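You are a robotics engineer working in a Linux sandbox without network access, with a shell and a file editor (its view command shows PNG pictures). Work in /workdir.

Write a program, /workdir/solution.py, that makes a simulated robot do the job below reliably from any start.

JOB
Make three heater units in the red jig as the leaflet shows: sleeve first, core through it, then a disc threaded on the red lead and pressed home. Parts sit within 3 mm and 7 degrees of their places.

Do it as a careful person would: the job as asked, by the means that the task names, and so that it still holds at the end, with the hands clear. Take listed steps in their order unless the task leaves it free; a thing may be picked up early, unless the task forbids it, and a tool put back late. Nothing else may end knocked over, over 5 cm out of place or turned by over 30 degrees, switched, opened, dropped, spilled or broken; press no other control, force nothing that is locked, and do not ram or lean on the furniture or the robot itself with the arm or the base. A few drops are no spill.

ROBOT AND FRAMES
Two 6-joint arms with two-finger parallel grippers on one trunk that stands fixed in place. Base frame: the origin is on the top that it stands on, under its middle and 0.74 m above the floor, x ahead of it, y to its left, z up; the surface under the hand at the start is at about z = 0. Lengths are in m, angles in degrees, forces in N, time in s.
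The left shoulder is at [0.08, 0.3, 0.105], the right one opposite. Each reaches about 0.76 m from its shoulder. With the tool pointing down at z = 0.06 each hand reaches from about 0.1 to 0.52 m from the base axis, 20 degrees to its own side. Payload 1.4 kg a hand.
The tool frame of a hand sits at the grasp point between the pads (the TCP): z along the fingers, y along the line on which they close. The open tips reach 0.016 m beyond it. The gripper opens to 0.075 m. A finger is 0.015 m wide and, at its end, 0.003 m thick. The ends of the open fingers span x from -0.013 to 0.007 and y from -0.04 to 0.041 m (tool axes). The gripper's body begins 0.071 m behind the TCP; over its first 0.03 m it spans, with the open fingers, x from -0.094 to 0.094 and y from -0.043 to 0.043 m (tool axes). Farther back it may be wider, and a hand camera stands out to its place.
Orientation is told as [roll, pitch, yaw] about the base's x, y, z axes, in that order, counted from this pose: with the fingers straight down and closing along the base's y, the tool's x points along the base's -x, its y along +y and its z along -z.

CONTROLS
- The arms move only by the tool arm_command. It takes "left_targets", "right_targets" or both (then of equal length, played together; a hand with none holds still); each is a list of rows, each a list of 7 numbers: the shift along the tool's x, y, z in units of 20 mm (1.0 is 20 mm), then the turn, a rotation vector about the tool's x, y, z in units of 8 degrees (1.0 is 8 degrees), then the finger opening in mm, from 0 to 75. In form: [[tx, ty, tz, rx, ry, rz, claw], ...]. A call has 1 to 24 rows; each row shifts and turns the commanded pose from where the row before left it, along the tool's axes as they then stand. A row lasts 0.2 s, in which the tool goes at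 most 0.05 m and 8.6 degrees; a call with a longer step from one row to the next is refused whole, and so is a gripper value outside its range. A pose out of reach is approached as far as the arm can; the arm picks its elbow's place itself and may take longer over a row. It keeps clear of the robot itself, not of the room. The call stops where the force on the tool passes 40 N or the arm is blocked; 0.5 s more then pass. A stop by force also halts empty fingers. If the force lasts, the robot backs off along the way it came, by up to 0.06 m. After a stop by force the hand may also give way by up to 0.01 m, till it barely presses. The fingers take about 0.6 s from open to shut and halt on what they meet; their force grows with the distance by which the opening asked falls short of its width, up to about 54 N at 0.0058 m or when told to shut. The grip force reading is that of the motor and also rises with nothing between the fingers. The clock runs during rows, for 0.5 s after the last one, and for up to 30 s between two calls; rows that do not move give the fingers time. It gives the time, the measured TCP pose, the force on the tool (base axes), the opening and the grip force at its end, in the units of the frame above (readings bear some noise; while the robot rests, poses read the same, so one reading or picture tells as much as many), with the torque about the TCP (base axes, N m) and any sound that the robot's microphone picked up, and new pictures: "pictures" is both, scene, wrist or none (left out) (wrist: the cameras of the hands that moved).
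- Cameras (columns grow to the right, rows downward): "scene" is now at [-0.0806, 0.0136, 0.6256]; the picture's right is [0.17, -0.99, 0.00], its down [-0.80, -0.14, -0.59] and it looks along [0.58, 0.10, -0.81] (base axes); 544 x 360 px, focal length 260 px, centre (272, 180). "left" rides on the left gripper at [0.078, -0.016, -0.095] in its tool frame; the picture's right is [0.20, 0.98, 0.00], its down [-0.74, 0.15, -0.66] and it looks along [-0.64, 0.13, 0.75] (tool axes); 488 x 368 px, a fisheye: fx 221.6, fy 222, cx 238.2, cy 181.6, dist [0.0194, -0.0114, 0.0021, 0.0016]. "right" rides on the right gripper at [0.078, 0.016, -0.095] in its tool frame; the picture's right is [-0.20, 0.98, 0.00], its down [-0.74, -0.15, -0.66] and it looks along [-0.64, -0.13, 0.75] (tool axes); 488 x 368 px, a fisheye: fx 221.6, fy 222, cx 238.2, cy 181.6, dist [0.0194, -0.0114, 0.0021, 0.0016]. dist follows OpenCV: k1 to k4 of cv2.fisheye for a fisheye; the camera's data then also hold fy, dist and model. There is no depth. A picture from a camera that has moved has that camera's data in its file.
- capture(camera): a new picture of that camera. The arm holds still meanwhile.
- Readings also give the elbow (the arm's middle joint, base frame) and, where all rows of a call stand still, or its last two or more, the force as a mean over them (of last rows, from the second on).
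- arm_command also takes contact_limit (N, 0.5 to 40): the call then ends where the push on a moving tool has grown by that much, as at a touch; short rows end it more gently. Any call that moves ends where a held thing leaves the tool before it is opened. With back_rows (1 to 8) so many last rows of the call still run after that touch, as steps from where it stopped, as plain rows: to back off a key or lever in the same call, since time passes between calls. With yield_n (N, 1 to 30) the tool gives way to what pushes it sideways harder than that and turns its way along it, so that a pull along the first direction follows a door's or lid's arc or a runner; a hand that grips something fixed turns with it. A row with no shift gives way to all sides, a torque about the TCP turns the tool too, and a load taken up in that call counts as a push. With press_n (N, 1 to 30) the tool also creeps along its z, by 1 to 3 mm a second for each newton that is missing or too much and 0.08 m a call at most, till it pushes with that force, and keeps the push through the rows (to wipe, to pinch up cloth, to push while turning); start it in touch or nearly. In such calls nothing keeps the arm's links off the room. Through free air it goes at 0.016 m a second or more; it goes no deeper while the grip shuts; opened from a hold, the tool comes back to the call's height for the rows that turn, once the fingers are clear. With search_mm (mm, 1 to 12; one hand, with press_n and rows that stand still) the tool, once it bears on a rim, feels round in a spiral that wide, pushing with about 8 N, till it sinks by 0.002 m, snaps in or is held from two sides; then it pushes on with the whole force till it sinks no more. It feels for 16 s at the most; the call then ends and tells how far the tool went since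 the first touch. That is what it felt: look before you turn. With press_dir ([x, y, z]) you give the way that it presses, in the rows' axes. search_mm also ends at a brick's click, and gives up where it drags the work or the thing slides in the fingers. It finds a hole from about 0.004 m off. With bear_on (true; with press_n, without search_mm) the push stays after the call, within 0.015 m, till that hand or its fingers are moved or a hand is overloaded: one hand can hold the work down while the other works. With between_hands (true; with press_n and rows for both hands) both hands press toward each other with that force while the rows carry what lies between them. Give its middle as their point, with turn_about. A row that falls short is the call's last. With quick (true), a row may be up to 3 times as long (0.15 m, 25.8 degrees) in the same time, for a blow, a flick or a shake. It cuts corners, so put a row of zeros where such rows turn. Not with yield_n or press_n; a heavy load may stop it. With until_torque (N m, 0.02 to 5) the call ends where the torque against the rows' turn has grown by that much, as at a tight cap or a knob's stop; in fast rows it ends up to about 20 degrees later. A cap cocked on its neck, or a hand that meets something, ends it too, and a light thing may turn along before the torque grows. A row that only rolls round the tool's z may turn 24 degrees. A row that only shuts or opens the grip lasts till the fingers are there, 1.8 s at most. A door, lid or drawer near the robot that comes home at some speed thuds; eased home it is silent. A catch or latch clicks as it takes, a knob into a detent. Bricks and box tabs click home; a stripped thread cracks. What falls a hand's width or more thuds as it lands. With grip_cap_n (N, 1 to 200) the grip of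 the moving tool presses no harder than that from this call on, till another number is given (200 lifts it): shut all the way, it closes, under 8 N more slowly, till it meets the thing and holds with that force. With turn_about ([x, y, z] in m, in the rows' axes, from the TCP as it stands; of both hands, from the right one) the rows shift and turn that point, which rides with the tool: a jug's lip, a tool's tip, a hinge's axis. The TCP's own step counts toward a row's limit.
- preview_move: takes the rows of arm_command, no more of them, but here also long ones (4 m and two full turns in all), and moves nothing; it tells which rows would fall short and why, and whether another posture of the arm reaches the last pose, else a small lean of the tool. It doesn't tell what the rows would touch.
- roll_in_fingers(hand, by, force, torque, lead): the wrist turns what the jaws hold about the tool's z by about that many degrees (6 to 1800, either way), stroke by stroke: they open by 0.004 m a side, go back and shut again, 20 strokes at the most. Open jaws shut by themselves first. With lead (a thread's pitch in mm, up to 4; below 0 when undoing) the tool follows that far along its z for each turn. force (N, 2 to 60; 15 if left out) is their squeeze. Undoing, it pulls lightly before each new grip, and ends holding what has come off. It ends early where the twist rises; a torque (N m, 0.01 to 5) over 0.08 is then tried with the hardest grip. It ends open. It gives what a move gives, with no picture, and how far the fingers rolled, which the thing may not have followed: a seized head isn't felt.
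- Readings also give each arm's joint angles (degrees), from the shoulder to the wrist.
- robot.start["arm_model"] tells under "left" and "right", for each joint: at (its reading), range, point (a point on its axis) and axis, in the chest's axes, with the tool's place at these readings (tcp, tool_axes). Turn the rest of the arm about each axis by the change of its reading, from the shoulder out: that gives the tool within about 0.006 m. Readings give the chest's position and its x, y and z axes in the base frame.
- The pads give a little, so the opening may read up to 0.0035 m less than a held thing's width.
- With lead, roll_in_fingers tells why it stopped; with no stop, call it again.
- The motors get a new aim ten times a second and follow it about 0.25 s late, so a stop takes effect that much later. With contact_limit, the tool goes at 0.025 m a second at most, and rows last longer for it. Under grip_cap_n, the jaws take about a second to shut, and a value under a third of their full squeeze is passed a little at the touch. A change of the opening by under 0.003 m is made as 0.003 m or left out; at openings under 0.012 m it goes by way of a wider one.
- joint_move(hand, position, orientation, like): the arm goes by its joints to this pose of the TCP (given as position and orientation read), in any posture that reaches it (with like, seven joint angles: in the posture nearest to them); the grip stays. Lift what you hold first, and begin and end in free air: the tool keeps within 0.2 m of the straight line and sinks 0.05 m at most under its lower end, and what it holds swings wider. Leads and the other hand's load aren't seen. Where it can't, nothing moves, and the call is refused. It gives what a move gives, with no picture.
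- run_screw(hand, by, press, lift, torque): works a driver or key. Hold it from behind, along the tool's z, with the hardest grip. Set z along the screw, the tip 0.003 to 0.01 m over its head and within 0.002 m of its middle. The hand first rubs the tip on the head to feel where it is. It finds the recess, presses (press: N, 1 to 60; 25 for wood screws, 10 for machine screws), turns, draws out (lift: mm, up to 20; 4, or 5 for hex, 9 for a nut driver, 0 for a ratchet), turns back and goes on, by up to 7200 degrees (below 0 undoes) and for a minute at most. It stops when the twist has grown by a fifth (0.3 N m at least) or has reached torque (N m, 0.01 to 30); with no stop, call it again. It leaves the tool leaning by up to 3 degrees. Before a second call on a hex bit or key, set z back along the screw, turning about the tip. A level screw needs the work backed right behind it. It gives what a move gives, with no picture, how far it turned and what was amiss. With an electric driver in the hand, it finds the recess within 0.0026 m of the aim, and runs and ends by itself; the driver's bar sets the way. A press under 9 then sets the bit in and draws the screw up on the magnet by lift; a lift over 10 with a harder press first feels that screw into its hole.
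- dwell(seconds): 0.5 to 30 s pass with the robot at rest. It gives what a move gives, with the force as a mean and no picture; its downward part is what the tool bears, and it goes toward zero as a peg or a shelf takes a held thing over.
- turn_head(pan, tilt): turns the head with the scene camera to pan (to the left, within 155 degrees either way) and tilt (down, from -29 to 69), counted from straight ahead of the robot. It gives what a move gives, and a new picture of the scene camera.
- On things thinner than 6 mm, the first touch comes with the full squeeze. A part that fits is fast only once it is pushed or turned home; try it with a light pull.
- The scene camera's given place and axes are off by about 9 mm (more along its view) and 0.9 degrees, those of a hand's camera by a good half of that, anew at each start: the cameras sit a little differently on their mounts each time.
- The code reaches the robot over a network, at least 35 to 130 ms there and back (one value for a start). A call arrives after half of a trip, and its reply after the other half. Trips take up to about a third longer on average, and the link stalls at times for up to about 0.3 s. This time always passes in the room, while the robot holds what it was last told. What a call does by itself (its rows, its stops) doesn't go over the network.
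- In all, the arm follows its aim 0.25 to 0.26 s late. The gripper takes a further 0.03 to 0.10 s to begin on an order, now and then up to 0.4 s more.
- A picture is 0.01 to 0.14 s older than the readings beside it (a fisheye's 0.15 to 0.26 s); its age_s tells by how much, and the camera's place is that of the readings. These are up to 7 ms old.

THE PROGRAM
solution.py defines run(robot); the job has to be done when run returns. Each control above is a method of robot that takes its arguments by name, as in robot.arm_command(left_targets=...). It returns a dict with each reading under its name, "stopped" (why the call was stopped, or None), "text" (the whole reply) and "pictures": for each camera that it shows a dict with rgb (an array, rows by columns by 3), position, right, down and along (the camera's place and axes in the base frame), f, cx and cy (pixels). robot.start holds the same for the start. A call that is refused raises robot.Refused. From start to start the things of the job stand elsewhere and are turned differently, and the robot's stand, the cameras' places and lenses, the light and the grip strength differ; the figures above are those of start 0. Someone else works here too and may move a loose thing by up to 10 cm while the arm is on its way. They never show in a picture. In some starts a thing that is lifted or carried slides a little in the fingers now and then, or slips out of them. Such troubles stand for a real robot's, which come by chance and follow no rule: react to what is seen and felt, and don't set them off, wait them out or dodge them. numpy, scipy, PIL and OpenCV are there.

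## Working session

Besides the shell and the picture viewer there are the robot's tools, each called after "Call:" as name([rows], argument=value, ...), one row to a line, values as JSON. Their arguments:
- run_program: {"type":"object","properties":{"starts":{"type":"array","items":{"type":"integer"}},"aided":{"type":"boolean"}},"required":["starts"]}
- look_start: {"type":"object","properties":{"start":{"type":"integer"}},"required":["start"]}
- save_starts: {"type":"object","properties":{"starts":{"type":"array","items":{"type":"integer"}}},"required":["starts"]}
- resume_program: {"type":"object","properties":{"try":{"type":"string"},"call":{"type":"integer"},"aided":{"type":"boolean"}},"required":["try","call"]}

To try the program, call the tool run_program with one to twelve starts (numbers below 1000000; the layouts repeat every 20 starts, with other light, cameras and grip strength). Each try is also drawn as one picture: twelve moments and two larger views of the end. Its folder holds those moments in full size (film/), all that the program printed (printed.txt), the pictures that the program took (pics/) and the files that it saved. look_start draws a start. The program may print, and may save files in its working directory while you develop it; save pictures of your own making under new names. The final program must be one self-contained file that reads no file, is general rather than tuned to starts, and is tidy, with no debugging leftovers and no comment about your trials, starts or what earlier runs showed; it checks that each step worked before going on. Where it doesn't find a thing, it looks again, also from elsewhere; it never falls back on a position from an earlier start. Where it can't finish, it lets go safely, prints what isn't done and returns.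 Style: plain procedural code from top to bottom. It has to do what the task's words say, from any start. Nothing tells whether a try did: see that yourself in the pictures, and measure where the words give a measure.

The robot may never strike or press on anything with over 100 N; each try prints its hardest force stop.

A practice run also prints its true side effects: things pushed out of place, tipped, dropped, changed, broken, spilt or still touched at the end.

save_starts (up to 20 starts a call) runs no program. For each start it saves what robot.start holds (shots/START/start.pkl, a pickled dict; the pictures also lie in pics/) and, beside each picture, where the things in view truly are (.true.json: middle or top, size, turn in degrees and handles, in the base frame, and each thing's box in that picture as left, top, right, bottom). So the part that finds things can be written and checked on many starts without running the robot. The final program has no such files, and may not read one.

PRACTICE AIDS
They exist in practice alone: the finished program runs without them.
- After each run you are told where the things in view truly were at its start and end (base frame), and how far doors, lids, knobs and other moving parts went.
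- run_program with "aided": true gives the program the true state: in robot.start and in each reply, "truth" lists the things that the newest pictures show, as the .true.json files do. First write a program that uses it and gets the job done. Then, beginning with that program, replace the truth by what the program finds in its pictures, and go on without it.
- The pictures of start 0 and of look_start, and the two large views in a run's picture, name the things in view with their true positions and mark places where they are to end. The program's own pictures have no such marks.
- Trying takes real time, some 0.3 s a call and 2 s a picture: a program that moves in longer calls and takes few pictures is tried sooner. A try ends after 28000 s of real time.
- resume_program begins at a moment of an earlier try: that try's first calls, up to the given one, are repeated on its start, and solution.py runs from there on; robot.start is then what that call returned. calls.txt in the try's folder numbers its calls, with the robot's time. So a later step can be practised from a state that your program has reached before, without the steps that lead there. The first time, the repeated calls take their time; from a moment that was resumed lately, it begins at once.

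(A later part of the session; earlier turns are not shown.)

```bash
cd /workdir/dev; ls; wc -l src/*.py; cat build.sh; cat src/a_head.py src/b_motion.py
```

```text
base0.py
build.sh
crop.py
debug.py
e1.py
e2.py
e3.py
ed1.py
feel.py
fing.pkl
fing.py
heldset.py
holds.py
jig1.pkl
jig1.py
kin.py
layouts.pkl
lg.py
lg.sh
lr.sh
mont.py
moved.py
moved2.py
off.py
scene1.py
show.py
sm.sh
sm2.sh
src
src_013
src_016
src_018
steps.py
sub.py
t1.py
t_304.py
t_aim.py
t_bel.py
t_dims.py
t_force.py
t_hole.py
t_lead.py
t_loose.py
t_loose2.py
t_lying.py
t_miss.py
t_mount.py
t_over.py
t_parts.py
t_plan.py
t_probe.py
t_probe2.py
t_rect.py
t_slant.py
t_tilt.py
t_tilt2.py
t_tip.py
t_top.py
t_touch.py
t_views.py
th.py
tq.py
tr.py
vis0.py
x1.py
x2.py
x3.py
x_drop.py
x_slip.py
  145 src/a_head.py
  178 src/b_motion.py
  183 src/c_vision.py
  129 src/d_things.py
  209 src/e_parts.py
  171 src/f_plan.py
  157 src/g_survey.py
  119 src/h_pick.py
  186 src/i_set.py
   54 src/k_run.py
 1531 total
#!/bin/bash
# build.sh [extra files...]
cd /workdir/dev
python3 - "$@" <<'P'
import sys,glob,re
t=''
for f in sorted(glob.glob('src/*.py'))+sys.argv[1:]:
    t+=open(f).read().strip('\n')+'\n\n\n'
t=t.rstrip('\n')+'\n'
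compile(t,'solution.py','exec');open('/workdir/solution.py','w').write(t);print(len(t.splitlines()),'lines')
P
"""Makes three heater units in the red jig: sleeves, then cores, then discs pressed home.

The scene camera only tells roughly where things are. Each pick and each fit is steered by the
hand's own camera, which matches the known outlines of the jig, holders, tray and parts to the
edges in its picture. Lengths are in metres and angles in degrees, unless noted.
"""
import itertools

import cv2
import numpy as np
from scipy import ndimage
from scipy.optimize import linear_sum_assignment
from scipy.spatial.transform import Rotation

# ---------------------------------------------------------------- sizes

MM = 0.001
UP = np.array([0.0, 0.0, 1.0])
FINGERS_DOWN = np.diag([-1.0, 1.0, -1.0])
CORNERS = np.array([[1, 1, 0], [-1, 1, 0], [-1, -1, 0], [1, -1, 0]])

# Length, width, height of the side face, and height of the top above the table.
BLOCKS = {
    "jig": (0.170, 0.0554, 0.014, 0.032),
    "sleeve holder": (0.160, 0.048, 0.016, 0.016),
    "core holder": (0.160, 0.048, 0.026, 0.026),
    "tray": (0.170, 0.200, 0.0, 0.016),
}
FLOOR = 0.004
JIG_PITCH = 0.055
HOLDER_PITCH = 0.052
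SLEEVE_LENGTH, SLEEVE_RADIUS = 0.030, 0.003
PIN_LENGTH, PIN_RADIUS = 0.043, 0.00165
COLLAR_HEIGHT, COLLAR_WIDTH = 0.010, 0.0086
CORE_LENGTH, LEAD_END, LEAD_RADIUS = 0.085, 0.0818, 0.0008
DISC_HEIGHT, DISC_RADIUS = 0.0073, 0.01225

# For each kind of part: its width between the pads, the opening for taking it, the fingertips' height
# above its lower end, the height to come from, the lift that frees it, its lower end's height above
# the jig's top when seated, how far it goes in, and how far off it still finds its way. For a part that
# has fallen: how far from its lower end its middle is, and where the fingertips take it when it lies.
KINDS = {
    "sleeve": {"width": 0.006, "opening": 0.026, "grip": 0.021, "hover": 0.045, "lift": 0.030,
               "seat": -0.016, "depth": 0.016, "play": 0.0010, "middle": 0.015, "lying grip": 0.020},
    "core": {"width": 0.009, "opening": 0.030, "grip": 0.041, "hover": 0.060, "lift": 0.050,
             "seat": -0.028, "depth": 0.042, "play": 0.0013, "middle": 0.048, "lying grip": 0.045},
    "disc": {"width": 0.025, "opening": 0.040, "grip": 0.0012, "hover": 0.045, "lift": 0.025,
             "seat": 0.025, "depth": 0.032, "play": 0.0020, "middle": 0.0},
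}

# Corners of one finger in the tool frame, with y counted from its pad.
FINGER = MM * np.array([
    [6.2, 1.0, 16.3], [6.7, 3.1, 13.0], [6.6, 7.4, -10.5], [6.3, 26.1, -55.0],
    [-5.9, -0.4, 14.7], [-42.4, 1.9, -25.0], [6.5, 0.0, -10.0],
    [6.5, 0.0, -70.0], [6.5, 28.0, -70.0], [-60.0, 0.0, -60.0], [-60.0, 28.0, -70.0]])
TIP_CORNERS = FINGER[[0, 4]] * [1, 0, 1]

# What the program knows at each moment; run() fills these.
LINK = {}
HANDS = {}
PLACES = {}
STOCK = {}
UNITS = []
TURNS = {}
TROUBLES = []


# ---------------------------------------------------------------- frames

def frame(turn=None, place=None):
    """A pose, or a stack of poses, from its rotation and its place."""
    turn = np.eye(3) if turn is None else turn
    pose = np.tile(np.eye(4), turn.shape[:-2] + (1, 1))
    pose[..., :3, :3] = turn
    pose[..., :3, 3] = 0.0 if place is None else place
    return pose


def inverse(pose):
    return frame(pose[:3, :3].T, -pose[:3, :3].T @ pose[:3, 3])


def apply(pose, points):
    return np.asarray(points) @ np.swapaxes(pose[..., :3, :3], -1, -2) + (
        pose[..., None, :3, 3] if pose.ndim > 2 else pose[:3, 3])


def shifted(pose, by):
    return frame(pose[..., :3, :3], pose[..., :3, 3] + by)


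def turn_by(vector):
    """Rotation matrix of a rotation vector in radians."""
    return Rotation.from_rotvec(vector).as_matrix()


def nudge(steps):
    """Poses of small steps, each a shift and a rotation vector."""
    return frame(turn_by(steps[..., 3:]), steps[..., :3])


def step_of(pose):
    return np.r_[pose[:3, 3], Rotation.from_matrix(pose[:3, :3]).as_rotvec()]


def about_z(angle):
    return turn_by(np.radians(angle)[..., None] * UP)


def about_y(angle):
    return turn_by(np.radians(angle)[..., None] * [0, 1, 0])


def unit(vectors):
    return vectors / (np.linalg.norm(vectors, axis=-1, keepdims=True) + 1e-12)


def apart(a, b):
    """The level distance between the places of two poses."""
    return np.linalg.norm((a - b)[..., :2, 3], axis=-1)


def bearing(vector):
    return np.degrees(np.arctan2(vector[..., 1], vector[..., 0]))


def wrapped(angle, period=360.0):
    return (angle + period / 2) % period - period / 2


def turn_onto(a, b):
    """The shortest rotation that takes direction a to direction b."""
    axis = np.cross(a, b)
    return turn_by(unit(axis) * np.arctan2(np.linalg.norm(axis), a @ b))


def hand_axes(yaw, lean):
    """Tool axes with a level closing line, the fingers leaning forward toward the bearing yaw."""
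    return about_z(yaw) @ about_y(-lean) @ FINGERS_DOWN


def spread(shift_mm, turn_deg):
    """Standard deviations of a pose, along and about its own axes."""
    return np.r_[np.broadcast_to(shift_mm, 3) * MM, np.radians(np.broadcast_to(turn_deg, 3))]


# ---------------------------------------------------------------- arm motion

TRAVEL_HEIGHT = 0.17
TOUCH = 3.5


def reading(hand):
    """The tool's pose as the motors tell it."""
    reply = LINK["reply"]
    turn = Rotation.from_euler("xyz", reply[hand + "_orientation"], degrees=True).as_matrix()
    return frame(turn @ FINGERS_DOWN, reply[hand + "_position"])


def force_on(hand):
    return np.array(LINK["reply"][hand + "_force"])


def arm_turn(hand, place):
    return about_z(bearing(place - HANDS[hand]["base"]))


def tilt_error(hand, place):
    """The rotation from the read to the true tool axes. It swings round with the arm."""
    swing = arm_turn(hand, place)
    return swing @ HANDS[hand]["tilt"] @ np.swapaxes(swing, -1, -2)


def tool_pose(hand):
    read = reading(hand)
    return frame(tilt_error(hand, read[:3, 3]) @ read[:3, :3], read[:3, 3])


def as_command(hand, pose):
    place = pose[..., :3, 3]
    return frame(np.swapaxes(tilt_error(hand, place), -1, -2) @ pose[..., :3, :3], place)


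def arm_shape(hand, poses):
    """For these tool poses: how far the tightest joint stays from its limit, the shoulder and the elbow."""
    x_axis, y_axis, z_axis, place = (poses[..., :3, k] for k in range(4))
    wrist = place - 0.0445 * x_axis - 0.166 * z_axis - HANDS[hand]["base"]
    out = unit(wrist * [1, 1, 0])
    pitch = np.arctan2((z_axis * out).sum(-1), z_axis[..., 2])
    far = (wrist * out).sum(-1) - 0.0742 * np.sin(pitch) - 0.02
    high = wrist[..., 2] - 0.0742 * np.cos(pitch) - 0.105
    upper, fore = 0.264, 0.2523
    bend = np.arccos(np.clip((far ** 2 + high ** 2 - upper ** 2 - fore ** 2) / (2 * upper * fore), -1, 1))
    lift = np.arctan2(far, high) - np.arctan2(fore * np.sin(bend), upper + fore * np.cos(bend))
    wrist_pitch = wrapped(np.degrees(pitch - lift - bend) - 13.75)
    level_x = unit(np.cross(np.cross(UP, out), z_axis))
    roll = np.degrees(np.arctan2((y_axis * level_x).sum(-1), (x_axis * level_x).sum(-1)))
    bend = np.degrees(bend)
    room = np.minimum.reduce([0.6 * (bend - 12), 158 - bend, 88 - np.abs(wrist_pitch), 118 - np.abs(roll)])
    shoulder = HANDS[hand]["base"] + 0.02 * out + 0.105 * UP
    return room, shoulder, shoulder + upper * (np.sin(lift)[..., None] * out + np.cos(lift)[..., None] * UP)


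def within_reach(hand, pose):
    """The pose, leaned outward as little as the arm needs to get there."""
    axis = -arm_turn(hand, pose[:3, 3])[:, 1]
    options = frame(turn_by(np.radians(np.arange(0, 61, 2))[:, None] * axis) @ pose[:3, :3], pose[:3, 3])
    room = arm_shape(hand, options)[0]
    return options[np.argmax(room >= min(4.0, room.max()))]


def rows_between(start, poses, opening, stride):
    rows = []
    for end in poses:
        step = step_of(inverse(start) @ end)
        count = int(max(np.linalg.norm(step[:3]) / stride, np.linalg.norm(step[3:]) / (4 * stride))) + 1
        for k in range(count):
            shift = turn_by(step[3:] * k / count).T @ step[:3] / count
            rows.append([*map(float, shift / 0.02), *map(float, np.degrees(step[3:]) / count / 8), opening / MM])
        start = end
    return rows


def command(hand, poses=(), opening=None, stride=0.03, rest=0):
    """Runs the aim through these poses. Returns False if the arm was stopped on the way."""
    state = HANDS[hand]
    if opening is not None:
        state["opening"] = float(opening)
    rows = rows_between(state["aim"], poses, state["opening"], stride)
    rows += [[0.0] * 6 + [state["opening"] / MM]] * rest
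    if len(poses):
        state["aim"] = poses[-1]
    for k in range(0, len(rows), 24):
        reply = LINK["reply"] = LINK["robot"].arm_command(**{hand + "_targets": rows[k:k + 24]}, pictures="none")
        LINK["heard"] += reply["text"].partition("heard:")[2].partition("\n")[0]
        if "left the tool" in reply["text"]:
            LINK["last seen"] = reading(hand)[:3, 3]
        if reply["stopped"] or "commanded pose is now" in reply["text"]:
            state["aim"] = reading(hand)
            return False
    if np.linalg.norm(force_on(hand)) < TOUCH:
        lag = np.clip((reading(hand) - state["aim"])[:3, 3], -6 * MM, 6 * MM)
        state["lag"] = 0.3 * state["lag"] + 0.7 * lag
    return True


def move(hand, pose, stride=0.03):
    """A short straight move, aimed off by as much as the soft joints lag behind hereabouts."""
    return command(hand, [shifted(as_command(hand, pose), -HANDS[hand]["lag"])], stride=stride)


def route(hand, start, goal):
    """Poses that lead up from start, across at travel height clear of the arm's base, and down to goal."""
    base = HANDS[hand]["base"]
    angles = [Rotation.from_matrix(arm_turn(hand, end[:3, 3]).T @ end[:3, :3] @ FINGERS_DOWN).as_euler("ZYX")
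              for end in (start, goal)]
    tops = [np.r_[end[:2, 3], max(end[2, 3], TRAVEL_HEIGHT)] for end in (start, goal)]
    nearest = min(np.linalg.norm((top - base)[:2]) for top in tops)
    poses = [shifted(start, t * (tops[0] - start[:3, 3])) for t in (0.25, 0.5, 0.75)]
    for t in np.linspace(0, 1, 9):
        place = tops[0] + t * (tops[1] - tops[0])
        out = (place - base) * [1, 1, 0]
        least = min(0.22, nearest + 0.3 * t * (1 - t))
        place = place + unit(out) * max(0.0, least - np.linalg.norm(out))
        turn = Rotation.from_euler("ZYX", angles[0] + t * (angles[1] - angles[0])).as_matrix()
        poses.append(frame(arm_turn(hand, place) @ turn @ FINGERS_DOWN, place))
    poses += [shifted(goal, t * (tops[1] - goal[:3, 3])) for t in (0.75, 0.5, 0.25, 0.0)]
    return [within_reach(hand, pose) for pose in poses]


def preview(hand, poses):
    """What the robot says of running the aim through these poses."""
    rows = rows_between(HANDS[hand]["aim"], poses, HANDS[hand]["opening"], 10.0)
    return LINK["robot"].preview_move(**{hand + "_targets": rows})["text"]


def travel(hand, goal, opening=None):
    """Brings the tool to a far pose. Returns False if it didn't get there."""
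    goal = within_reach(hand, as_command(hand, goal))
    for _ in range(2):
        poses = route(hand, HANDS[hand]["aim"], goal)
        if "robot's body" in preview(hand, poses):
            break
        if command(hand, poses, opening, rest=1):
            return True
        if LINK["reply"]["stopped"]:
            break
    return False


def settle(hand, pose, within=0.5 * MM):
    """Brings the tool to the pose against the joints' friction. Returns False if it was stopped."""
    for _ in range(6):
        if not move(hand, pose, stride=0.008):
            return False
        if np.linalg.norm((pose - reading(hand))[:3, 3] * [1, 1, 0.5]) < within:
            break
    return True


def set_fingers(hand, opening):
    command(hand, opening=opening, rest=4)
    return LINK["reply"][hand + "_opening"]


def lower(hand, depth, step=1.5 * MM, limit=TOUCH):
    """Lowers the tool step by step, giving way sideways. Returns True once it bears on something."""
    count = int(np.ceil(depth / step))
    for _ in range(count):
        sideways = force_on(hand) * [1, 1, 0]
        give = unit(sideways) * np.clip(np.linalg.norm(sideways) - 2, 0, 3) * 0.25 * MM
        if not command(hand, [shifted(HANDS[hand]["aim"], give - depth / count * UP)]):
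            return True
        if force_on(hand)[2] > limit and command(hand, rest=3) and force_on(hand)[2] > limit - 0.5:
            return True
    return False


def rise(hand, height):
    """Raises the tool straight up from where it really is."""
    start = frame(HANDS[hand]["aim"][:3, :3], reading(hand)[:3, 3] - HANDS[hand]["lag"])
    poses = [within_reach(hand, shifted(start, t * height * UP)) for t in (0.0, 0.25, 0.5, 0.75, 1.0)]
    return command(hand, poses, stride=0.008)
```

```bash
cd /workdir/dev; cat src/f_plan.py src/g_survey.py
```

```text
# ---------------------------------------------------------------- choosing a grip

# The hand in the tool frame: as points of fingers, body and camera, and as balls (place and radius).
HAND_POINTS = MM * np.vstack([
    [[x, side * y, z] for side in (-1, 1) for x, y, z in (
        (6, 19, 10), (6, 24, -10), (-28, 19, -10), (6, 33, -32), (-45, 22, -30), (6, 43, -55), (-55, 36, -55))],
    list(itertools.product((-50, -25, 0, 25, 50), (-50, -25, 0, 25, 50), (-71,))),
    list(itertools.product((64, 94), (-30, 0, 30), (-78, -112)))])
HAND_BALLS = MM * np.array([[20, 0, -125, 36], [-19, 0, -54, 49], [-44.5, 0, -166, 60]])

# A lying part is taken with the fingers leaning back; a quarter turn then brings it upright at this lean.
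SLANT = 48.0


def grip_pose(kind, place, yaw, lean):
    """The tool's pose that holds an upright part whose lower end is at place."""
    axes = hand_axes(yaw, lean)
    fingertip = place + KINDS[kind]["grip"] * UP - about_z(yaw)[..., 0] * 5 * MM * (1 - lean / 45)
    return frame(axes, fingertip - axes @ TIP_CORNERS[0])


def lying_grip_pose(kind, part, yaw, lean):
    """The tool's pose that holds a lying part, with the fingertips just clear of what it lies on."""
    corners = TIP_CORNERS @ hand_axes(0.0, lean).T
    fingertip = np.array([corners[:, 0].mean(), 0.0, corners[:, 2].min() + KINDS[kind]["width"] / 2 - 0.3 * MM])
    pinch = part[..., :3, 3] + KINDS[kind]["lying grip"] * part[..., :3, 2]
    return frame(hand_axes(yaw, lean), pinch - about_z(yaw) @ fingertip)


def socket(name, index, height=0.0):
    """The pose of a hole of the jig or of a holder, this high above the block's top."""
    pitch = JIG_PITCH if name == "jig" else HOLDER_PITCH
    return PLACES[name] @ frame(None, [(index - 1) * pitch, 0.0, height])


def gap_to_robot(hand, poses):
    """How far the hand stays from its own arm, from the other one and from the scene camera's pole."""
    balls = np.vstack([HAND_BALLS, np.r_[HANDS[hand]["mount"][:3, 3], 0.023]])
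    centres = apply(poses, balls[:, :3])
    _, shoulder, elbow = arm_shape(hand, poses)
    other = HANDS[hand]["base"] * [1, -1, 1]
    gaps = []
    for foot, head, radius in ((shoulder * [1, 1, 0], shoulder, 0.04), (shoulder, elbow, 0.03),
                               (other, other + 0.4 * UP, 0.05), (0 * UP, 0.6 * UP, 0.035)):
        offsets, length = centres - foot[..., None, :], (head - foot)[..., None, :]
        share = np.clip((offsets * length).sum(-1) / (length ** 2).sum(-1), 0, 1)
        gaps.append((np.linalg.norm(offsets - share[..., None] * length, axis=-1) - balls[:, 3]).min(-1) - radius)
    return np.min(gaps, axis=0)


def standing_tops():
    """The tops of the parts that stand in the holders and in the jig, and the jig's empty holes."""
    tops = [apply(pose, length * UP) for kind, length in (("sleeve", SLEEVE_LENGTH), ("core", CORE_LENGTH))
            for pose in STOCK[kind] if not is_lying(pose)]
    return np.array(tops + [socket("jig", k, (0.0, 0.014, 0.057, 0.057)[n])[:3, 3] for k, n in enumerate(UNITS)])


def gap_to_parts(poses, place):
    """How far the hand stays from the tops of the standing parts, other than the one at place."""
    tops = standing_tops()
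    offsets = apply(poses, HAND_POINTS)[:, :, None] - tops[np.linalg.norm((tops - place)[:, :2], axis=1) > 8 * MM]
    return np.hypot(np.linalg.norm(offsets[..., :2], axis=-1), 1.5 * np.maximum(offsets[..., 2], 0)).min(axis=(1, 2))


def crowding(kind, poses, place):
    """The cost of coming close to the blocks, or to the discs other than at place, with the open hand."""
    y = KINDS[kind]["opening"] / 2 / MM + 3
    tips = MM * np.array([[x, side * y, z] for side in (-1, 1) for x, z in ((6, 16), (-8, 13), (-17, 3))])
    points = apply(poses, np.vstack([tips, HAND_POINTS]))
    things = [(np.abs(outside(name, points)) - 6 * MM if name == "tray" else outside(name, points), size[3])
              for name, size in BLOCKS.items()]
    things += [(np.linalg.norm((points - disc[:3, 3])[..., :2], axis=-1) - DISC_RADIUS, disc[2, 3] + DISC_HEIGHT)
               for disc in STOCK["disc"] if np.linalg.norm((disc[:3, 3] - place)[:2]) > 0.02]
    gap = np.min([np.maximum(beside, 3 * (points[..., 2] - top) + 0.012) for beside, top in things], axis=(0, 2))
    return np.maximum(0, 0.012 - gap) / (1.5 * MM) + np.maximum(0, -gap) / (0.2 * MM)


def stand_costs(hand, poses, place, lift):
    """How awkward each of these poses is for holding a part at place and for raising it from there."""
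    aims = as_command(hand, poses)
    every = np.array([poses, aims, shifted(aims, lift * UP)])
    room = arm_shape(hand, every[1:])[0].min(axis=0)
    robot_gap, part_gap = gap_to_robot(hand, every).min(axis=0), gap_to_parts(poses, place)
    twist = wrapped(bearing(poses[:, :3, 1]) - 90 - bearing(poses[:, :3, 3] - HANDS[hand]["base"]))
    costs = (np.maximum(0, 14 - room) ** 2 / 20 + (twist / 60) ** 2
             + (np.maximum(0, 0.030 - robot_gap) / (6 * MM)) ** 2 + np.maximum(0, 0.032 - part_gap) / (1.5 * MM)
             + 100.0 * ((room < 2) | (robot_gap < 3 * MM) | (part_gap < 0.016)))
    for other, pose in TROUBLES:
        alike = (poses[:, :3, :3] * pose[:3, :3]).sum(axis=(1, 2)) > 1 + 2 * np.cos(np.radians(22))
        costs += 5.0 * (other == hand) * alike * (apart(poses, pose) < 0.025)
    return costs


def holder_of(kind, part):
    """The name of the holder in which this part stands, or None if it is loose."""
    name = kind + " holder"
    held = name in PLACES and outside(name, part[:3, 3]) < 0 and part[2, 3] < PLACES[name][2, 3] - 8 * MM
    return name if held and not is_lying(part) else None


def best_stand(hand, kind, pose, lean, block, lift):
    """The best yaw for holding a part that stands at pose, in a hole of this block or loose, and its cost."""
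    turns = np.arange(-180.0, 180.0, 10.0)
    yaws = bearing(pose[:3, 0]) + turns
    poses = grip_pose(kind, pose[:3, 3], yaws, lean)
    costs = stand_costs(hand, poses, pose[:3, 3], lift)
    if block:
        costs += 2.0 * np.cos(np.radians(yaws - bearing(PLACES[block][:3, 0]))) ** 2
    else:
        costs += crowding(kind, poses, pose[:3, 3])
    if kind == "core":
        costs += np.minimum((wrapped(turns, 90) / 15) ** 2, 3 if block == "jig" else np.inf)
    return yaws[np.argmin(costs)], costs.min()


def seat_stands(hand, kind, holes, lean):
    facts = KINDS[kind]
    return [best_stand(hand, kind, socket("jig", hole, facts["seat"]), lean, "jig", facts["depth"] + 0.02)
            for hole in holes]


def plan_grip(kind, holes):
    """Shares the upright parts in stock out among the holes. Returns the grip for the most awkward pair, or None."""
    sources, best = [source for source in STOCK[kind] if not is_lying(source)], {}
    for hand, lean in itertools.product(HANDS, range(0, 46, 5)):
        picks = [best_stand(hand, kind, source, lean, holder_of(kind, source), KINDS[kind]["lift"])
                 for source in sources]
        sets = seat_stands(hand, kind, holes, lean)
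        for i, j in itertools.product(range(len(picks)), range(len(sets))):
            cost = picks[i][1] + sets[j][1] + ((lean - 18) / 12) ** 2 + 0.5 * (not HANDS[hand]["busy"])
            if (i, j) not in best or cost < best[i, j]["cost"]:
                best[i, j] = {"cost": cost, "hand": hand, "source": sources[i], "pick": (picks[i][0], lean),
                              "hole": holes[j], "set": (sets[j][0], lean)}
    costs = np.reshape([grip["cost"] for grip in best.values()], (-1, len(holes)))
    grips = [best[pair] for pair in zip(*linear_sum_assignment(costs)) if best[pair]["cost"] < 100]
    return max(grips, key=lambda grip: grip["cost"], default=None)


def low_costs(hand, kind, poses):
    """How awkward these poses down at the table are. The wrist has to stay where the blocks show there is room."""
    corners = np.vstack([apply(PLACES[name], CORNERS * size[:3] / 2) for name, size in BLOCKS.items()])
    wrists = apply(poses, HAND_BALLS[2:, :3])[:, 0]
    beyond = (wrists[:, :2] > corners[:, :2].max(axis=0)).any(axis=1) | (wrists[:, 1] < corners[:, 1].min() - 0.1)
    return stand_costs(hand, poses, 0 * UP, 0.04) + crowding(kind, poses, 0 * UP) + 100.0 * beyond


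def plan_raising(kind, holes, parts, extra=0.0):
    """The best grip for swinging a part upright that lies in one of these ways, each with an extra cost."""
    grips, yaws = [], bearing(parts[:, :3, 2])
    for hand in HANDS:
        costs = low_costs(hand, kind, lying_grip_pose(kind, parts, yaws, SLANT - 90)) + extra
        k = np.argmin(costs)
        grips += [{"cost": costs[k] + cost, "hand": hand, "source": parts[k], "pick": (yaws[k], SLANT - 90),
                   "hole": hole, "set": (yaw, SLANT), "way": k}
                  for hole, (yaw, cost) in zip(holes, seat_stands(hand, kind, holes, SLANT))]
    return min(grips, key=lambda grip: grip["cost"])


def plan_lying(kind, holes, part):
    """The grip that swings a lying part upright, or else one that only shifts it to a better place, or None."""
    turns = np.array([0.0, 180.0] if kind == "sleeve" else [0.0])
    ways = loose_pose(kind, np.tile(foot_of(kind, part), (len(turns), 1)), bearing(part[:3, 2]) + turns)
    raising, grips = plan_raising(kind, holes, ways), []
    turns = np.arange(-180.0, 180.0, 10.0)
    yaws = bearing(part[:3, 2]) + turns
    for hand, lean in itertools.product(HANDS, range(-10, 36, 5)):
        costs = low_costs(hand, kind, lying_grip_pose(kind, part, yaws, lean)) + (wrapped(turns, 180) / 15) ** 2
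        grips.append({"cost": costs.min() + (lean / 12) ** 2 + 20, "hand": hand, "source": part,
                      "pick": (yaws[np.argmin(costs)], lean)})
    return min((grip for grip in [raising] + grips if grip["cost"] < 100), key=lambda g: g["cost"], default=None)
# ---------------------------------------------------------------- finding things

def rest(hand, yaw):
    base = HANDS[hand]["base"]
    yaw *= np.sign(base[1])
    travel(hand, frame(hand_axes(yaw, 20), base + about_z(yaw) @ [0.27, 0.0, 0.16]))
    HANDS[hand]["busy"] = False


def use(hand):
    """Sends the other hand to rest on its own side, so that this one has the table to itself."""
    for other, state in HANDS.items():
        if other != hand and state["busy"]:
            near = np.linalg.norm((PLACES["jig"][:3, 3] - state["base"])[:2])
            rest(other, np.interp(near, (0.15, 0.35), (70, 30)))
        state["busy"] = other == hand


def hands_near(place):
    """The hand that sees this place best, and the other one too if the place is awkward for it."""
    misfits = {hand: abs(np.linalg.norm((place - state["base"])[:2]) - 0.28) for hand, state in HANDS.items()}
    hands = sorted(HANDS, key=misfits.get)
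    return hands if misfits[hands[0]] > 0.08 else hands[:1]


def look_down_on(hand, place, turn=0.0):
    """A picture from high above the place."""
    use(hand)
    out = (place - HANDS[hand]["base"]) * [1, 1, 0]
    far = np.clip(np.linalg.norm(out) - 0.03, 0.2, 0.46)
    lean = np.interp(np.linalg.norm(out) - far, (-0.08, 0.03, 0.2), (0, 18, 35))
    travel(hand, frame(hand_axes(bearing(out) + turn, lean), HANDS[hand]["base"] + far * unit(out) + 0.14 * UP))
    return look(hand)


def spot_in_scenes(views, name, centre=(0.3, 0.12), span=0.45, avoid=()):
    """The best match for a block in these scene pictures. The newest one counts most."""
    found = [spot_block(view, name, np.array(centre), span, avoid) for view in views]
    return max([(pose, score - 0.1) for pose, score in found[:-1]] + found[-1:], key=lambda match: match[1])


def overview(views):
    """The rough places of all blocks, or None. While an arm hides one, both swing away for another picture."""
    for yaw in (None, 75, 10):
        for hand in HANDS if yaw else ():
            rest(hand, yaw)
        views = LINK["scenes"] = views + [take_picture("scene")]
        found = {name: spot_in_scenes(views, name) for name in ("jig", "tray")}
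        first = spot_in_scenes(views, "sleeve holder")[0][:2, 3]
        second = spot_in_scenes(views, "sleeve holder", avoid=[first])[0][:2, 3]
        for name, place in zip(("sleeve holder", "core holder"), sorted((first, second), key=lambda p: p[0])):
            found[name] = spot_in_scenes(views, name, place, 0.02)
        if all(score > (0.55 if "holder" in name else 0.35) for name, (_, score) in found.items()):
            return {name: pose for name, (pose, _) in found.items()}
    return None


def survey(hand, name):
    """Looks for a block from above, round where it was last seen. Returns the picture, or None."""
    others = [PLACES[other][:3, 3] for other in BLOCKS if other != name]
    for count, turn in enumerate((0, 35, -35, 0, 35)):
        if count == 3:
            use(None)
            PLACES[name] = (overview([]) or PLACES)[name]
        view = look_down_on(hand, PLACES[name][:3, 3], turn)
        pose, score = spot_block(view, name, PLACES[name][:3, 3], 0.13, others)
        if score < 0.3:
            continue
        moved = apart(pose, PLACES[name])
        PLACES[name] = pose @ frame(about_z(0 if pose[:3, 0] @ PLACES[name][:3, 0] > 0 else 180))
        if moved < 0.05 and (name == "tray" or sight_block(hand, view, name)):
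            return view
    return None


def in_holder(view, kind, index):
    """The pose of the part in this hole of its holder, or None if the hole is empty."""
    name = kind + " holder"
    sunk = BLOCKS[name][3] - FLOOR
    doubt = spread((0.8, 0.8, 0.3), (1.5, 1.5, 12 if kind == "core" else 1))
    pose, report = see_part(view, kind, socket(name, index, -sunk), doubt, sunk + MM)
    return pose if report["share"] > 0.45 else None


def take_stock(kind, hand=None):
    """Finds the parts of this kind that are still to be fitted."""
    name = "tray" if kind == "disc" else kind + " holder"
    view = survey(hand or hands_near(PLACES[name][:3, 3])[0], name)
    if view is None:
        STOCK[kind] = []
    elif kind == "disc":
        STOCK[kind] = spot_discs(view, PLACES[name][:3, 3], 0.14, FLOOR)
    else:
        STOCK[kind] = [pose for pose in (in_holder(view, kind, k) for k in range(3)) if pose is not None]


def find_things():
    """The first look round. Each hand sees a block, which also tells it which way is up."""
    places = overview([make_view(LINK["robot"].start["pictures"]["scene"])])
    if places is None:
        return False
    PLACES.update(places)
    if survey("left", "jig") is None and survey("right", "jig") is None:
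        return False
    for _ in range(2):
        take_stock("sleeve", "right")
        take_stock("core")
        if STOCK["sleeve"] or STOCK["core"]:
            return True
        PLACES["sleeve holder"], PLACES["core holder"] = PLACES["core holder"], PLACES["sleeve holder"]
    return False


def may_be_stray(kind, pose):
    """False for a part that is known already, and for bits of the jig or the robot that look like a part."""
    foot = foot_of(kind, pose)
    known = np.vstack([standing_tops()] + [foot_of(kind, part) for part in STOCK[kind]])
    along, across = np.abs(apply(inverse(PLACES["jig"]), foot)[:2])
    on_bracket = 0 < along - BLOCKS["jig"][0] / 2 < 0.02 and across < 0.012
    at_jig_side = 0 < outside("jig", foot) < 2 * MM
    to_robot = min(np.linalg.norm((foot - base)[:2]) for base in [0 * UP] + [s["base"] for s in HANDS.values()])
    to_known = np.linalg.norm((known - foot)[:, :2], axis=1).min()
    return not on_bracket and not at_jig_side and to_robot > 0.06 and to_known > (0.014 if kind == "disc" else 0.008)


def spot_strays(hand, kind, place, turn):
    """Looks down on a place for fallen parts. Returns their poses, each with a score."""
    view, feet = look_down_on(hand, place, turn), points_round(place * [1, 1, 0], 0.13)
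    for name in ("sleeve holder", "core holder", "jig"):
        if outside(name, place) < 0.05:
            sight_block(hand, view, name)
    if kind == "disc":
        found = [(disc, 1.0) for level in [0.0, *map(floor_on, BLOCKS)] for disc in spot_discs(view, place, 0.15, level)
                 if ground(disc[:3, 3]) == level]
    else:
        feet[:, 2] = ground(feet)
        found = spot_loose(view, kind, feet, np.arange(0, 360, 2.5) if kind == "core" else np.arange(0, 180, 5.0))
        found += spot_loose(view, kind, feet, [None]) if kind == "sleeve" else []
    return [(pose, score) for pose, score in found if may_be_stray(kind, pose)]


def find_stray(kind):
    """Searches round where a part was last seen, then between the blocks, until two pictures agree on it."""
    jig = PLACES["jig"][:3, 3]
    places = [jig + share * (PLACES[name][:3, 3] - jig) for name in BLOCKS if name != "jig" for share in (0.5, 1.0)]
    start, seen = LINK.get("last seen", jig), []
    for place in [start] + sorted(places + [jig], key=lambda place: np.linalg.norm(place - start)):
        for hand, turn in itertools.product(hands_near(place), (30, -30, 0)):
            found = spot_strays(hand, kind, place, turn)
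            pairs = [(pose, score + other_score) for pose, score in found for other, other_score in seen
                     if np.linalg.norm(foot_of(kind, pose) - foot_of(kind, other)) < 0.010
                     and abs(pose[:3, 2] @ other[:3, 2]) > 0.97]
            pose, score = max(pairs, key=lambda pair: pair[1], default=(None, 0.0))
            if score > (1.35 if kind == "sleeve" else 1.1):
                return [pose]
            seen += found
    return []
```

```bash
cd /workdir/dev; cat src/h_pick.py src/i_set.py src/k_run.py
```

```text
# ---------------------------------------------------------------- taking a part

def at_source(kind, grip, part, height=0.0):
    if is_lying(part):
        return lying_grip_pose(kind, shifted(part, height * UP), *grip["pick"])
    return grip_pose(kind, part[:3, 3] + height * UP, *grip["pick"])


def at_seat(kind, grip, height=0.0):
    return grip_pose(kind, socket("jig", grip["hole"], KINDS[kind]["seat"] + height)[:3, 3], *grip["set"])


def can_reach(hand, pose):
    use(hand)
    goal = as_command(hand, pose)
    return "every row is in reach" in preview(hand, route(hand, HANDS[hand]["aim"], goal)[:-1] + [goal])


def choose_grip(kind, holes):
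    """The best way of bringing a part in stock to one of these holes that the arm can really do."""
    lying = [part for part in STOCK[kind] if is_lying(part)]
    for _ in range(8):
        grip = (plan_lying(kind, holes, lying[0]) if lying else None) or plan_grip(kind, holes)
        if grip is None:
            return None
        stands = [at_source(kind, grip, grip["source"])] + ([at_seat(kind, grip)] if "hole" in grip else [])
        refused = [(grip["hand"], pose) for pose in stands if not can_reach(grip["hand"], pose)]
        if not refused:
            return grip
        TROUBLES.extend(refused)
    return None


def reach_into_holder(kind, grip):
    """Brings the open fingers round a part in its holder. Returns the part's pose, or None if it is gone."""
    hand, name = grip["hand"], kind + " holder"
    index = min(range(3), key=lambda k: apart(socket(name, k), grip["source"]))
    view = look(hand)
    part = in_holder(view, kind, index) if sight_block(hand, view, name) else None
    if part is None or apart(part, grip["source"]) > 0.035:
        return None
    inside = inverse(PLACES[name]) @ part
    move(hand, within_reach(hand, at_source(kind, grip, part, KINDS[kind]["hover"])))
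    for height in (0.012, 0.0, 0.0, 0.0):
        if not settle(hand, at_source(kind, grip, part, height), within=0.8 * MM):
            return None
        if not sight_block(hand, look(hand), name, close=True):
            return None
        part = PLACES[name] @ inside
        miss = np.linalg.norm((at_source(kind, grip, part) - tool_pose(hand))[:3, 3])
        if miss < 1.3 * MM:
            break
    return part if miss < 3 * MM else None


def reach_round(kind, grip):
    """Brings the open fingers round a loose part. A light touch on what it rests on tells its height."""
    hand, part = grip["hand"], grip["source"]
    for doubt, height in (((15, 15, 2.5), 0.018), ((2, 2, 1), 0.012)):
        part = refind(look(hand), kind, part, doubt)
        if part is None:
            return None
        settle(hand, at_source(kind, grip, part, height), within=MM)
    if not lower(hand, 0.03 + (0.0 if is_lying(part) else KINDS[kind]["grip"]), 2 * MM):
        return None
    view = look(hand)
    part = along_ray(view, part, foot_of(kind, part), apply(view["tool"], TIP_CORNERS)[:, 2].min())
    for doubt in ((3, 3, 0.05), (1.5, 1.5, 0.05)):
        part = refind(view, kind, part, doubt)
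        if part is None:
            return None
        settle(hand, at_source(kind, grip, part), within=0.6 * MM)
        view = look(hand)
    return part


def along_ray(view, pose, place, height):
    """The pose, slid along the camera's line of sight through place, until that is at this height."""
    ray = place - view["eye"][:3, 3]
    return shifted(pose, ray * (height - place[2]) / ray[2])


def holding(hand, kind):
    width = KINDS[kind]["width"]
    return max(width - 4.5 * MM, 2.5 * MM) < LINK["reply"][hand + "_opening"] < width + 2 * MM


def pinch_height(kind):
    return KINDS[kind]["grip"] + 4 * MM


def between_pads(kind, pose):
    """A part's pose in the tool frame once the pads have centred and straightened it."""
    pinch = pinch_height(kind)
    axis = unit(pose[:3, 2] * [1, 0, 1])
    turn = np.c_[np.cross([0, 1, 0], axis), [0, 1, 0], axis]
    return frame(turn, apply(pose, pinch * UP) * [1, 0, 1] - pinch * axis)


def pick(kind, grip):
    """Takes the part and lifts it. Returns its pose in the tool frame, or None."""
    hand, facts = grip["hand"], KINDS[kind]
    LINK["last seen"] = foot_of(kind, grip["source"])
    if not travel(hand, at_source(kind, grip, grip["source"], facts["hover"]), opening=facts["opening"]):
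        return None
    part = (reach_into_holder if holder_of(kind, grip["source"]) else reach_round)(kind, grip)
    if part is None:
        return None
    held = between_pads(kind, inverse(tool_pose(hand)) @ part)
    set_fingers(hand, 0.0)
    if holding(hand, kind):
        rise(hand, facts["lift"])
    if not holding(hand, kind):
        set_fingers(hand, facts["opening"])
        return None
    taken = foot_of(kind, grip["source"])
    STOCK[kind] = [pose for pose in STOCK[kind] if np.linalg.norm(foot_of(kind, pose) - taken) > MM]
    grip["source"] = part
    return held
# ---------------------------------------------------------------- fitting a part

# Where each try aims, ahead of and beside the place that the camera gives, in units of the part's play.
TRIES = np.array([[0, 0, 0], [0, 0, 0], [-1, 0, 0], [1, 0, 0], [0, 1, 0], [0, -1, 0], [-2, 0, 0], [2, 0, 0]])


def see_seated(view, kind, hole, slack=0.2):
    """Fits a part at its seat in the jig, with this much doubt in mm about its height."""
    seat = KINDS[kind]["seat"]
    sunk = {"sleeve": MM - seat, "core": PIN_LENGTH, "disc": 0.0}[kind]
    lean = 2.5 if kind == "disc" else 1.2
    doubt = spread((0.5, 0.5, slack), (lean, lean, 12 if kind == "core" else 1))
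    guess = socket("jig", hole, seat) @ frame(about_z(TURNS.get(hole, 0.0)))
    return see_part(view, kind, guess, doubt, sunk, pivot=-seat)


def find_mouth(view, kind, hole):
    """Where the part's lower end has to go in, in the jig's frame."""
    mouth = socket("jig", hole, KINDS[kind]["seat"] + KINDS[kind]["depth"])[:3, 3]
    if kind != "sleeve":
        below, length = ("sleeve", SLEEVE_LENGTH) if kind == "core" else ("core", CORE_LENGTH)
        pose, report = see_seated(view, below, hole)
        if report["share"] > 0.5:
            mouth = apply(pose, length * UP)
    return apply(inverse(PLACES["jig"]), mouth)


def over(grip, held, place, by=0.0):
    """The tool's pose that holds the part upright with its lower end at this place of the jig, plus by."""
    axes = hand_axes(*grip["set"])
    turn = turn_onto(axes @ held[:3, 2], UP) @ axes
    return frame(turn, apply(PLACES["jig"], place) + by - turn @ held[:3, 3])


def look_at_jig(hand):
    view = look(hand)
    sight_block(hand, view, "jig", close=True)
    return view


def see_held_disc(view, held):
    """The disc's pose in the tool frame as this picture shows it."""
    pose, report = see_part(view, "disc", view["tool"] @ held, spread((0.4, 0.6, 2), (1.5, 6, 1)), pivot=5 * MM)
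    return inverse(view["tool"]) @ pose if report["share"] > 0.5 else held


def see_touching(view, kind, held):
    """The pose in the tool frame of a sleeve or core whose lower end touches the jig's top."""
    part = view["tool"] @ held
    seen, report = fit([view], end_shape(kind), part, spread((0.01, 1.2, 4), (1, 0.01, 0.01)), blurs=(3, 2, 1.5, 1))
    if report["share"] < 0.45:
        return held
    found = frame(part[:3, :3], along_ray(view, seen, seen[:3, 3], PLACES["jig"][2, 3] - 0.3 * MM)[:3, 3])
    pinch = apply(inverse(found) @ part, pinch_height(kind) * UP)
    swung = pinch[0] - np.clip(pinch[0], -5 * MM, 5 * MM)
    lean = see_lean(view, kind, found, np.degrees(np.arctan2(swung, pinch[2])))
    if abs(lean) > (5.0 if kind == "sleeve" else 2.0):
        found = found @ frame(about_y(lean))
    return inverse(view["tool"]) @ found


def feel_held(kind, grip, held, mouth):
    """Touches a sleeve or core down beside its hole. There one picture tells just where its end is."""
    hand, aside = grip["hand"], PLACES["jig"][:3, :3].T @ about_z(grip["set"][0])[:, 1]
    spot = (mouth + 0.013 * aside * (-1 if aside @ mouth > 0 else 1)) * [1, 1, 0]
    move(hand, over(grip, held, spot, (mouth[2] + 0.010) * UP), stride=0.012)
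    move(hand, over(grip, held, spot, 0.007 * UP), stride=0.008)
    if lower(hand, 0.018):
        held = see_touching(look_at_jig(hand), kind, held)
    rise(hand, mouth[2] + 0.010)
    return held


def insert(kind, grip, held, mouth, offset):
    """One try at the mouth. Returns the height over the jig's top that the part's lower end gets down to."""
    hand = grip["hand"]
    move(hand, over(grip, held, mouth, offset + 0.010 * UP), stride=0.012)
    for gap in (0.005, 0.003, 0.003, 0.003):
        settle(hand, over(grip, held, mouth, offset + gap * UP))
        look_at_jig(hand)
        if gap < 0.004 and apart(tool_pose(hand), over(grip, held, mouth, offset)) < 0.6 * MM:
            break
    if holding(hand, kind) and not lower(hand, 0.009, limit=5.0):
        lower(hand, KINDS[kind]["depth"], 2.5 * MM, 8.0)
    return apply(inverse(PLACES["jig"]) @ look_at_jig(hand)["tool"], held[:3, 3])[2]


def hover(grip, held, mouth):
    """Holds the part well above the mouth until two pictures agree on the jig. Returns the last one, or None."""
    hand = grip["hand"]
    for _ in range(4):
        before, view = PLACES["jig"], look(hand)
        if sight_block(hand, view, "jig") and np.linalg.norm((PLACES["jig"] - before)[:3, 3]) < 3 * MM:
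            return view
        settle(hand, within_reach(hand, over(grip, held, mouth, 0.025 * UP)), within=2 * MM)
    return None


def press_home(hand):
    """Pushes the held disc down its lead. Returns True once it has snapped home."""
    for _ in range(12):
        if "snap" in LINK["heard"] or not command(hand, [shifted(HANDS[hand]["aim"], -2 * MM * UP)]):
            break
    return "snap" in LINK["heard"]


def set_in(kind, grip, held):
    """Puts the held part into its place. Returns True once it has gone all the way home."""
    hand, hole, facts = grip["hand"], grip["hole"], KINDS[kind]
    mouth = apply(inverse(PLACES["jig"]), socket("jig", hole, facts["seat"] + facts["depth"])[:3, 3])
    LINK["heard"] = ""
    if not travel(hand, over(grip, held, mouth, 0.032 * UP)):
        return False
    for offset in facts["play"] * TRIES:
        view = hover(grip, held, mouth)
        if view is None or not holding(hand, kind):
            return False
        mouth = find_mouth(view, kind, hole)
        held = see_held_disc(view, held) if kind == "disc" else feel_held(kind, grip, held, mouth)
        height = insert(kind, grip, held, mouth, about_z(grip["set"][0]) @ offset)
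        if not holding(hand, kind):
            return "snap" in LINK["heard"]
        if kind == "disc" and ("snap" in LINK["heard"] or height < facts["seat"] + 0.010 and press_home(hand)):
            return True
        if kind != "disc" and height < facts["seat"] + 0.006:
            return True
        rise(hand, mouth[2] - height + 0.028)
    return False


def press_loose_disc(grip):
    """If the disc has slipped onto its lead, the fingertips press it home. Returns True once it has snapped."""
    hand = grip["hand"]
    travel(hand, at_seat("disc", grip, 0.05))
    view = look(hand)
    if not sight_block(hand, view, "jig"):
        return False
    if refind(view, "disc", socket("jig", grip["hole"], KINDS["disc"]["seat"] + 3 * MM), (5.5, 5.5, 3)) is None:
        return False
    set_fingers(hand, 0.014)
    settle(hand, at_seat("disc", grip, DISC_HEIGHT + 0.014), within=MM)
    home = lower(hand, 0.02) and press_home(hand)
    rise(hand, 0.06)
    return home


def let_go(hand, kind):
    move(hand, tool_pose(hand))
    set_fingers(hand, KINDS[kind]["opening"])
    rise(hand, 0.06)


def bare_spots():
    """Places on the table round the jig that have nothing close by."""
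    centre = PLACES["jig"][:3, 3]
    maps = [plan_view(view, colour_maps(view)["table"], 0.0, centre, 0.3, 0.01) for view in LINK["scenes"]]
    room = 0.01 * ndimage.distance_transform_edt(np.max([table for table, _ in maps], axis=0) > 0.3)
    places = maps[0][1][::2, ::2][room[::2, ::2] > 0.04]
    return places[np.min([outside(name, places) for name in BLOCKS], axis=0) > 0.05]


def lay_down(kind, grip, held, holes):
    """Puts the held part on the bare table; a lying one so that it is easy to swing upright from there."""
    hand, source = grip["hand"], grip["source"]
    spots, turns = bare_spots(), np.arange(0.0, 360.0, 15.0)
    moves = frame(about_z(np.tile(turns, len(spots))), np.repeat(spots, len(turns), axis=0))
    poses = moves @ shifted(at_source(kind, grip, source), -foot_of(kind, source))
    costs = low_costs(hand, kind, poses) + apart(poses, PLACES["jig"]) / 0.2
    way = plan_raising(kind, holes, poses @ held, costs)["way"] if is_lying(source) else np.argmin(costs)
    LINK["last seen"] = moves[way, :3, 3]
    if travel(hand, shifted(poses[way], 0.04 * UP)):
        settle(hand, shifted(poses[way], 0.014 * UP), within=2 * MM)
    if holding(hand, kind):
        lower(hand, reading(hand)[2, 3], 2 * MM)


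def is_seated(hand, kind, hole):
    """Looks whether the part sits at its place, from where the hand is and then from two other sides."""
    for turn in (None, 30, -30):
        view = look(hand) if turn is None else look_down_on(hand, socket("jig", hole)[:3, 3], turn)
        if sight_block(hand, view, "jig"):
            pose, report = see_seated(view, kind, hole, 0.2 if kind == "disc" else 1.5)
            seat = socket("jig", hole, KINDS[kind]["seat"])
            if report["share"] > 0.65 and abs(pose - seat)[2, 3] < 2 * MM and apart(pose, seat) < 5 * MM:
                return True
    return False
# ---------------------------------------------------------------- the job

def add_part(kind, holes):
    """Fetches one part and fits it at one of these holes. Returns False if there is none to be had."""
    if len(STOCK[kind]) < len(holes):
        take_stock(kind)
    if len(STOCK[kind]) < len(holes):
        STOCK[kind] += find_stray(kind)
    grip = choose_grip(kind, holes)
    if grip is None:
        return False
    hand, held = grip["hand"], pick(kind, grip)
    if held is None:
        TROUBLES.append((hand, at_source(kind, grip, grip["source"])))
        STOCK[kind] = []
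        return True
    if "hole" not in grip:
        lay_down(kind, grip, held, holes)
        let_go(hand, kind)
        return True
    home = set_in(kind, grip, held)
    if not home and holding(hand, kind):
        TROUBLES.append((hand, at_seat(kind, grip)))
        lay_down(kind, grip, held, holes)
    let_go(hand, kind)
    if kind == "core":
        TURNS[grip["hole"]] = grip["set"][0] - bearing(PLACES["jig"][:3, 0])
    if (kind != "disc" or home or press_loose_disc(grip)) and is_seated(hand, kind, grip["hole"]):
        UNITS[grip["hole"]] += 1
    return True


def run(robot):
    LINK.update(robot=robot, reply=robot.start, heard="")
    UNITS[:] = [0, 0, 0]
    STOCK.update(sleeve=[], core=[], disc=[])
    for hand, side in (("left", 1), ("right", -1)):
        HANDS[hand] = {"base": np.array([0.06, 0.3 * side, 0.0]), "aim": reading(hand), "busy": True,
                       "opening": 0.075, "tilt": np.eye(3), "lag": np.zeros(3),
                       "mount": inverse(reading(hand)) @ take_picture(hand)["eye"]}
    for hand in HANDS:
        if not find_mount(hand):
            print(f"The {hand} camera doesn't make out its fingers; its given place has to do.")
    if not find_things():
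        print("Nothing is done: the jig, the holders or the tray can't be found.")
        return
    for count, kind in enumerate(KINDS):
        for _ in range(14):
            holes = [hole for hole in range(3) if UNITS[hole] == count]
            if not holes or not add_part(kind, holes):
                break
    use(None)
    for hole, count in enumerate(UNITS):
        print(f"Unit {hole + 1} " + ("is done." if count == 3 else f"lacks: {', '.join(list(KINDS)[count:])}."))
```

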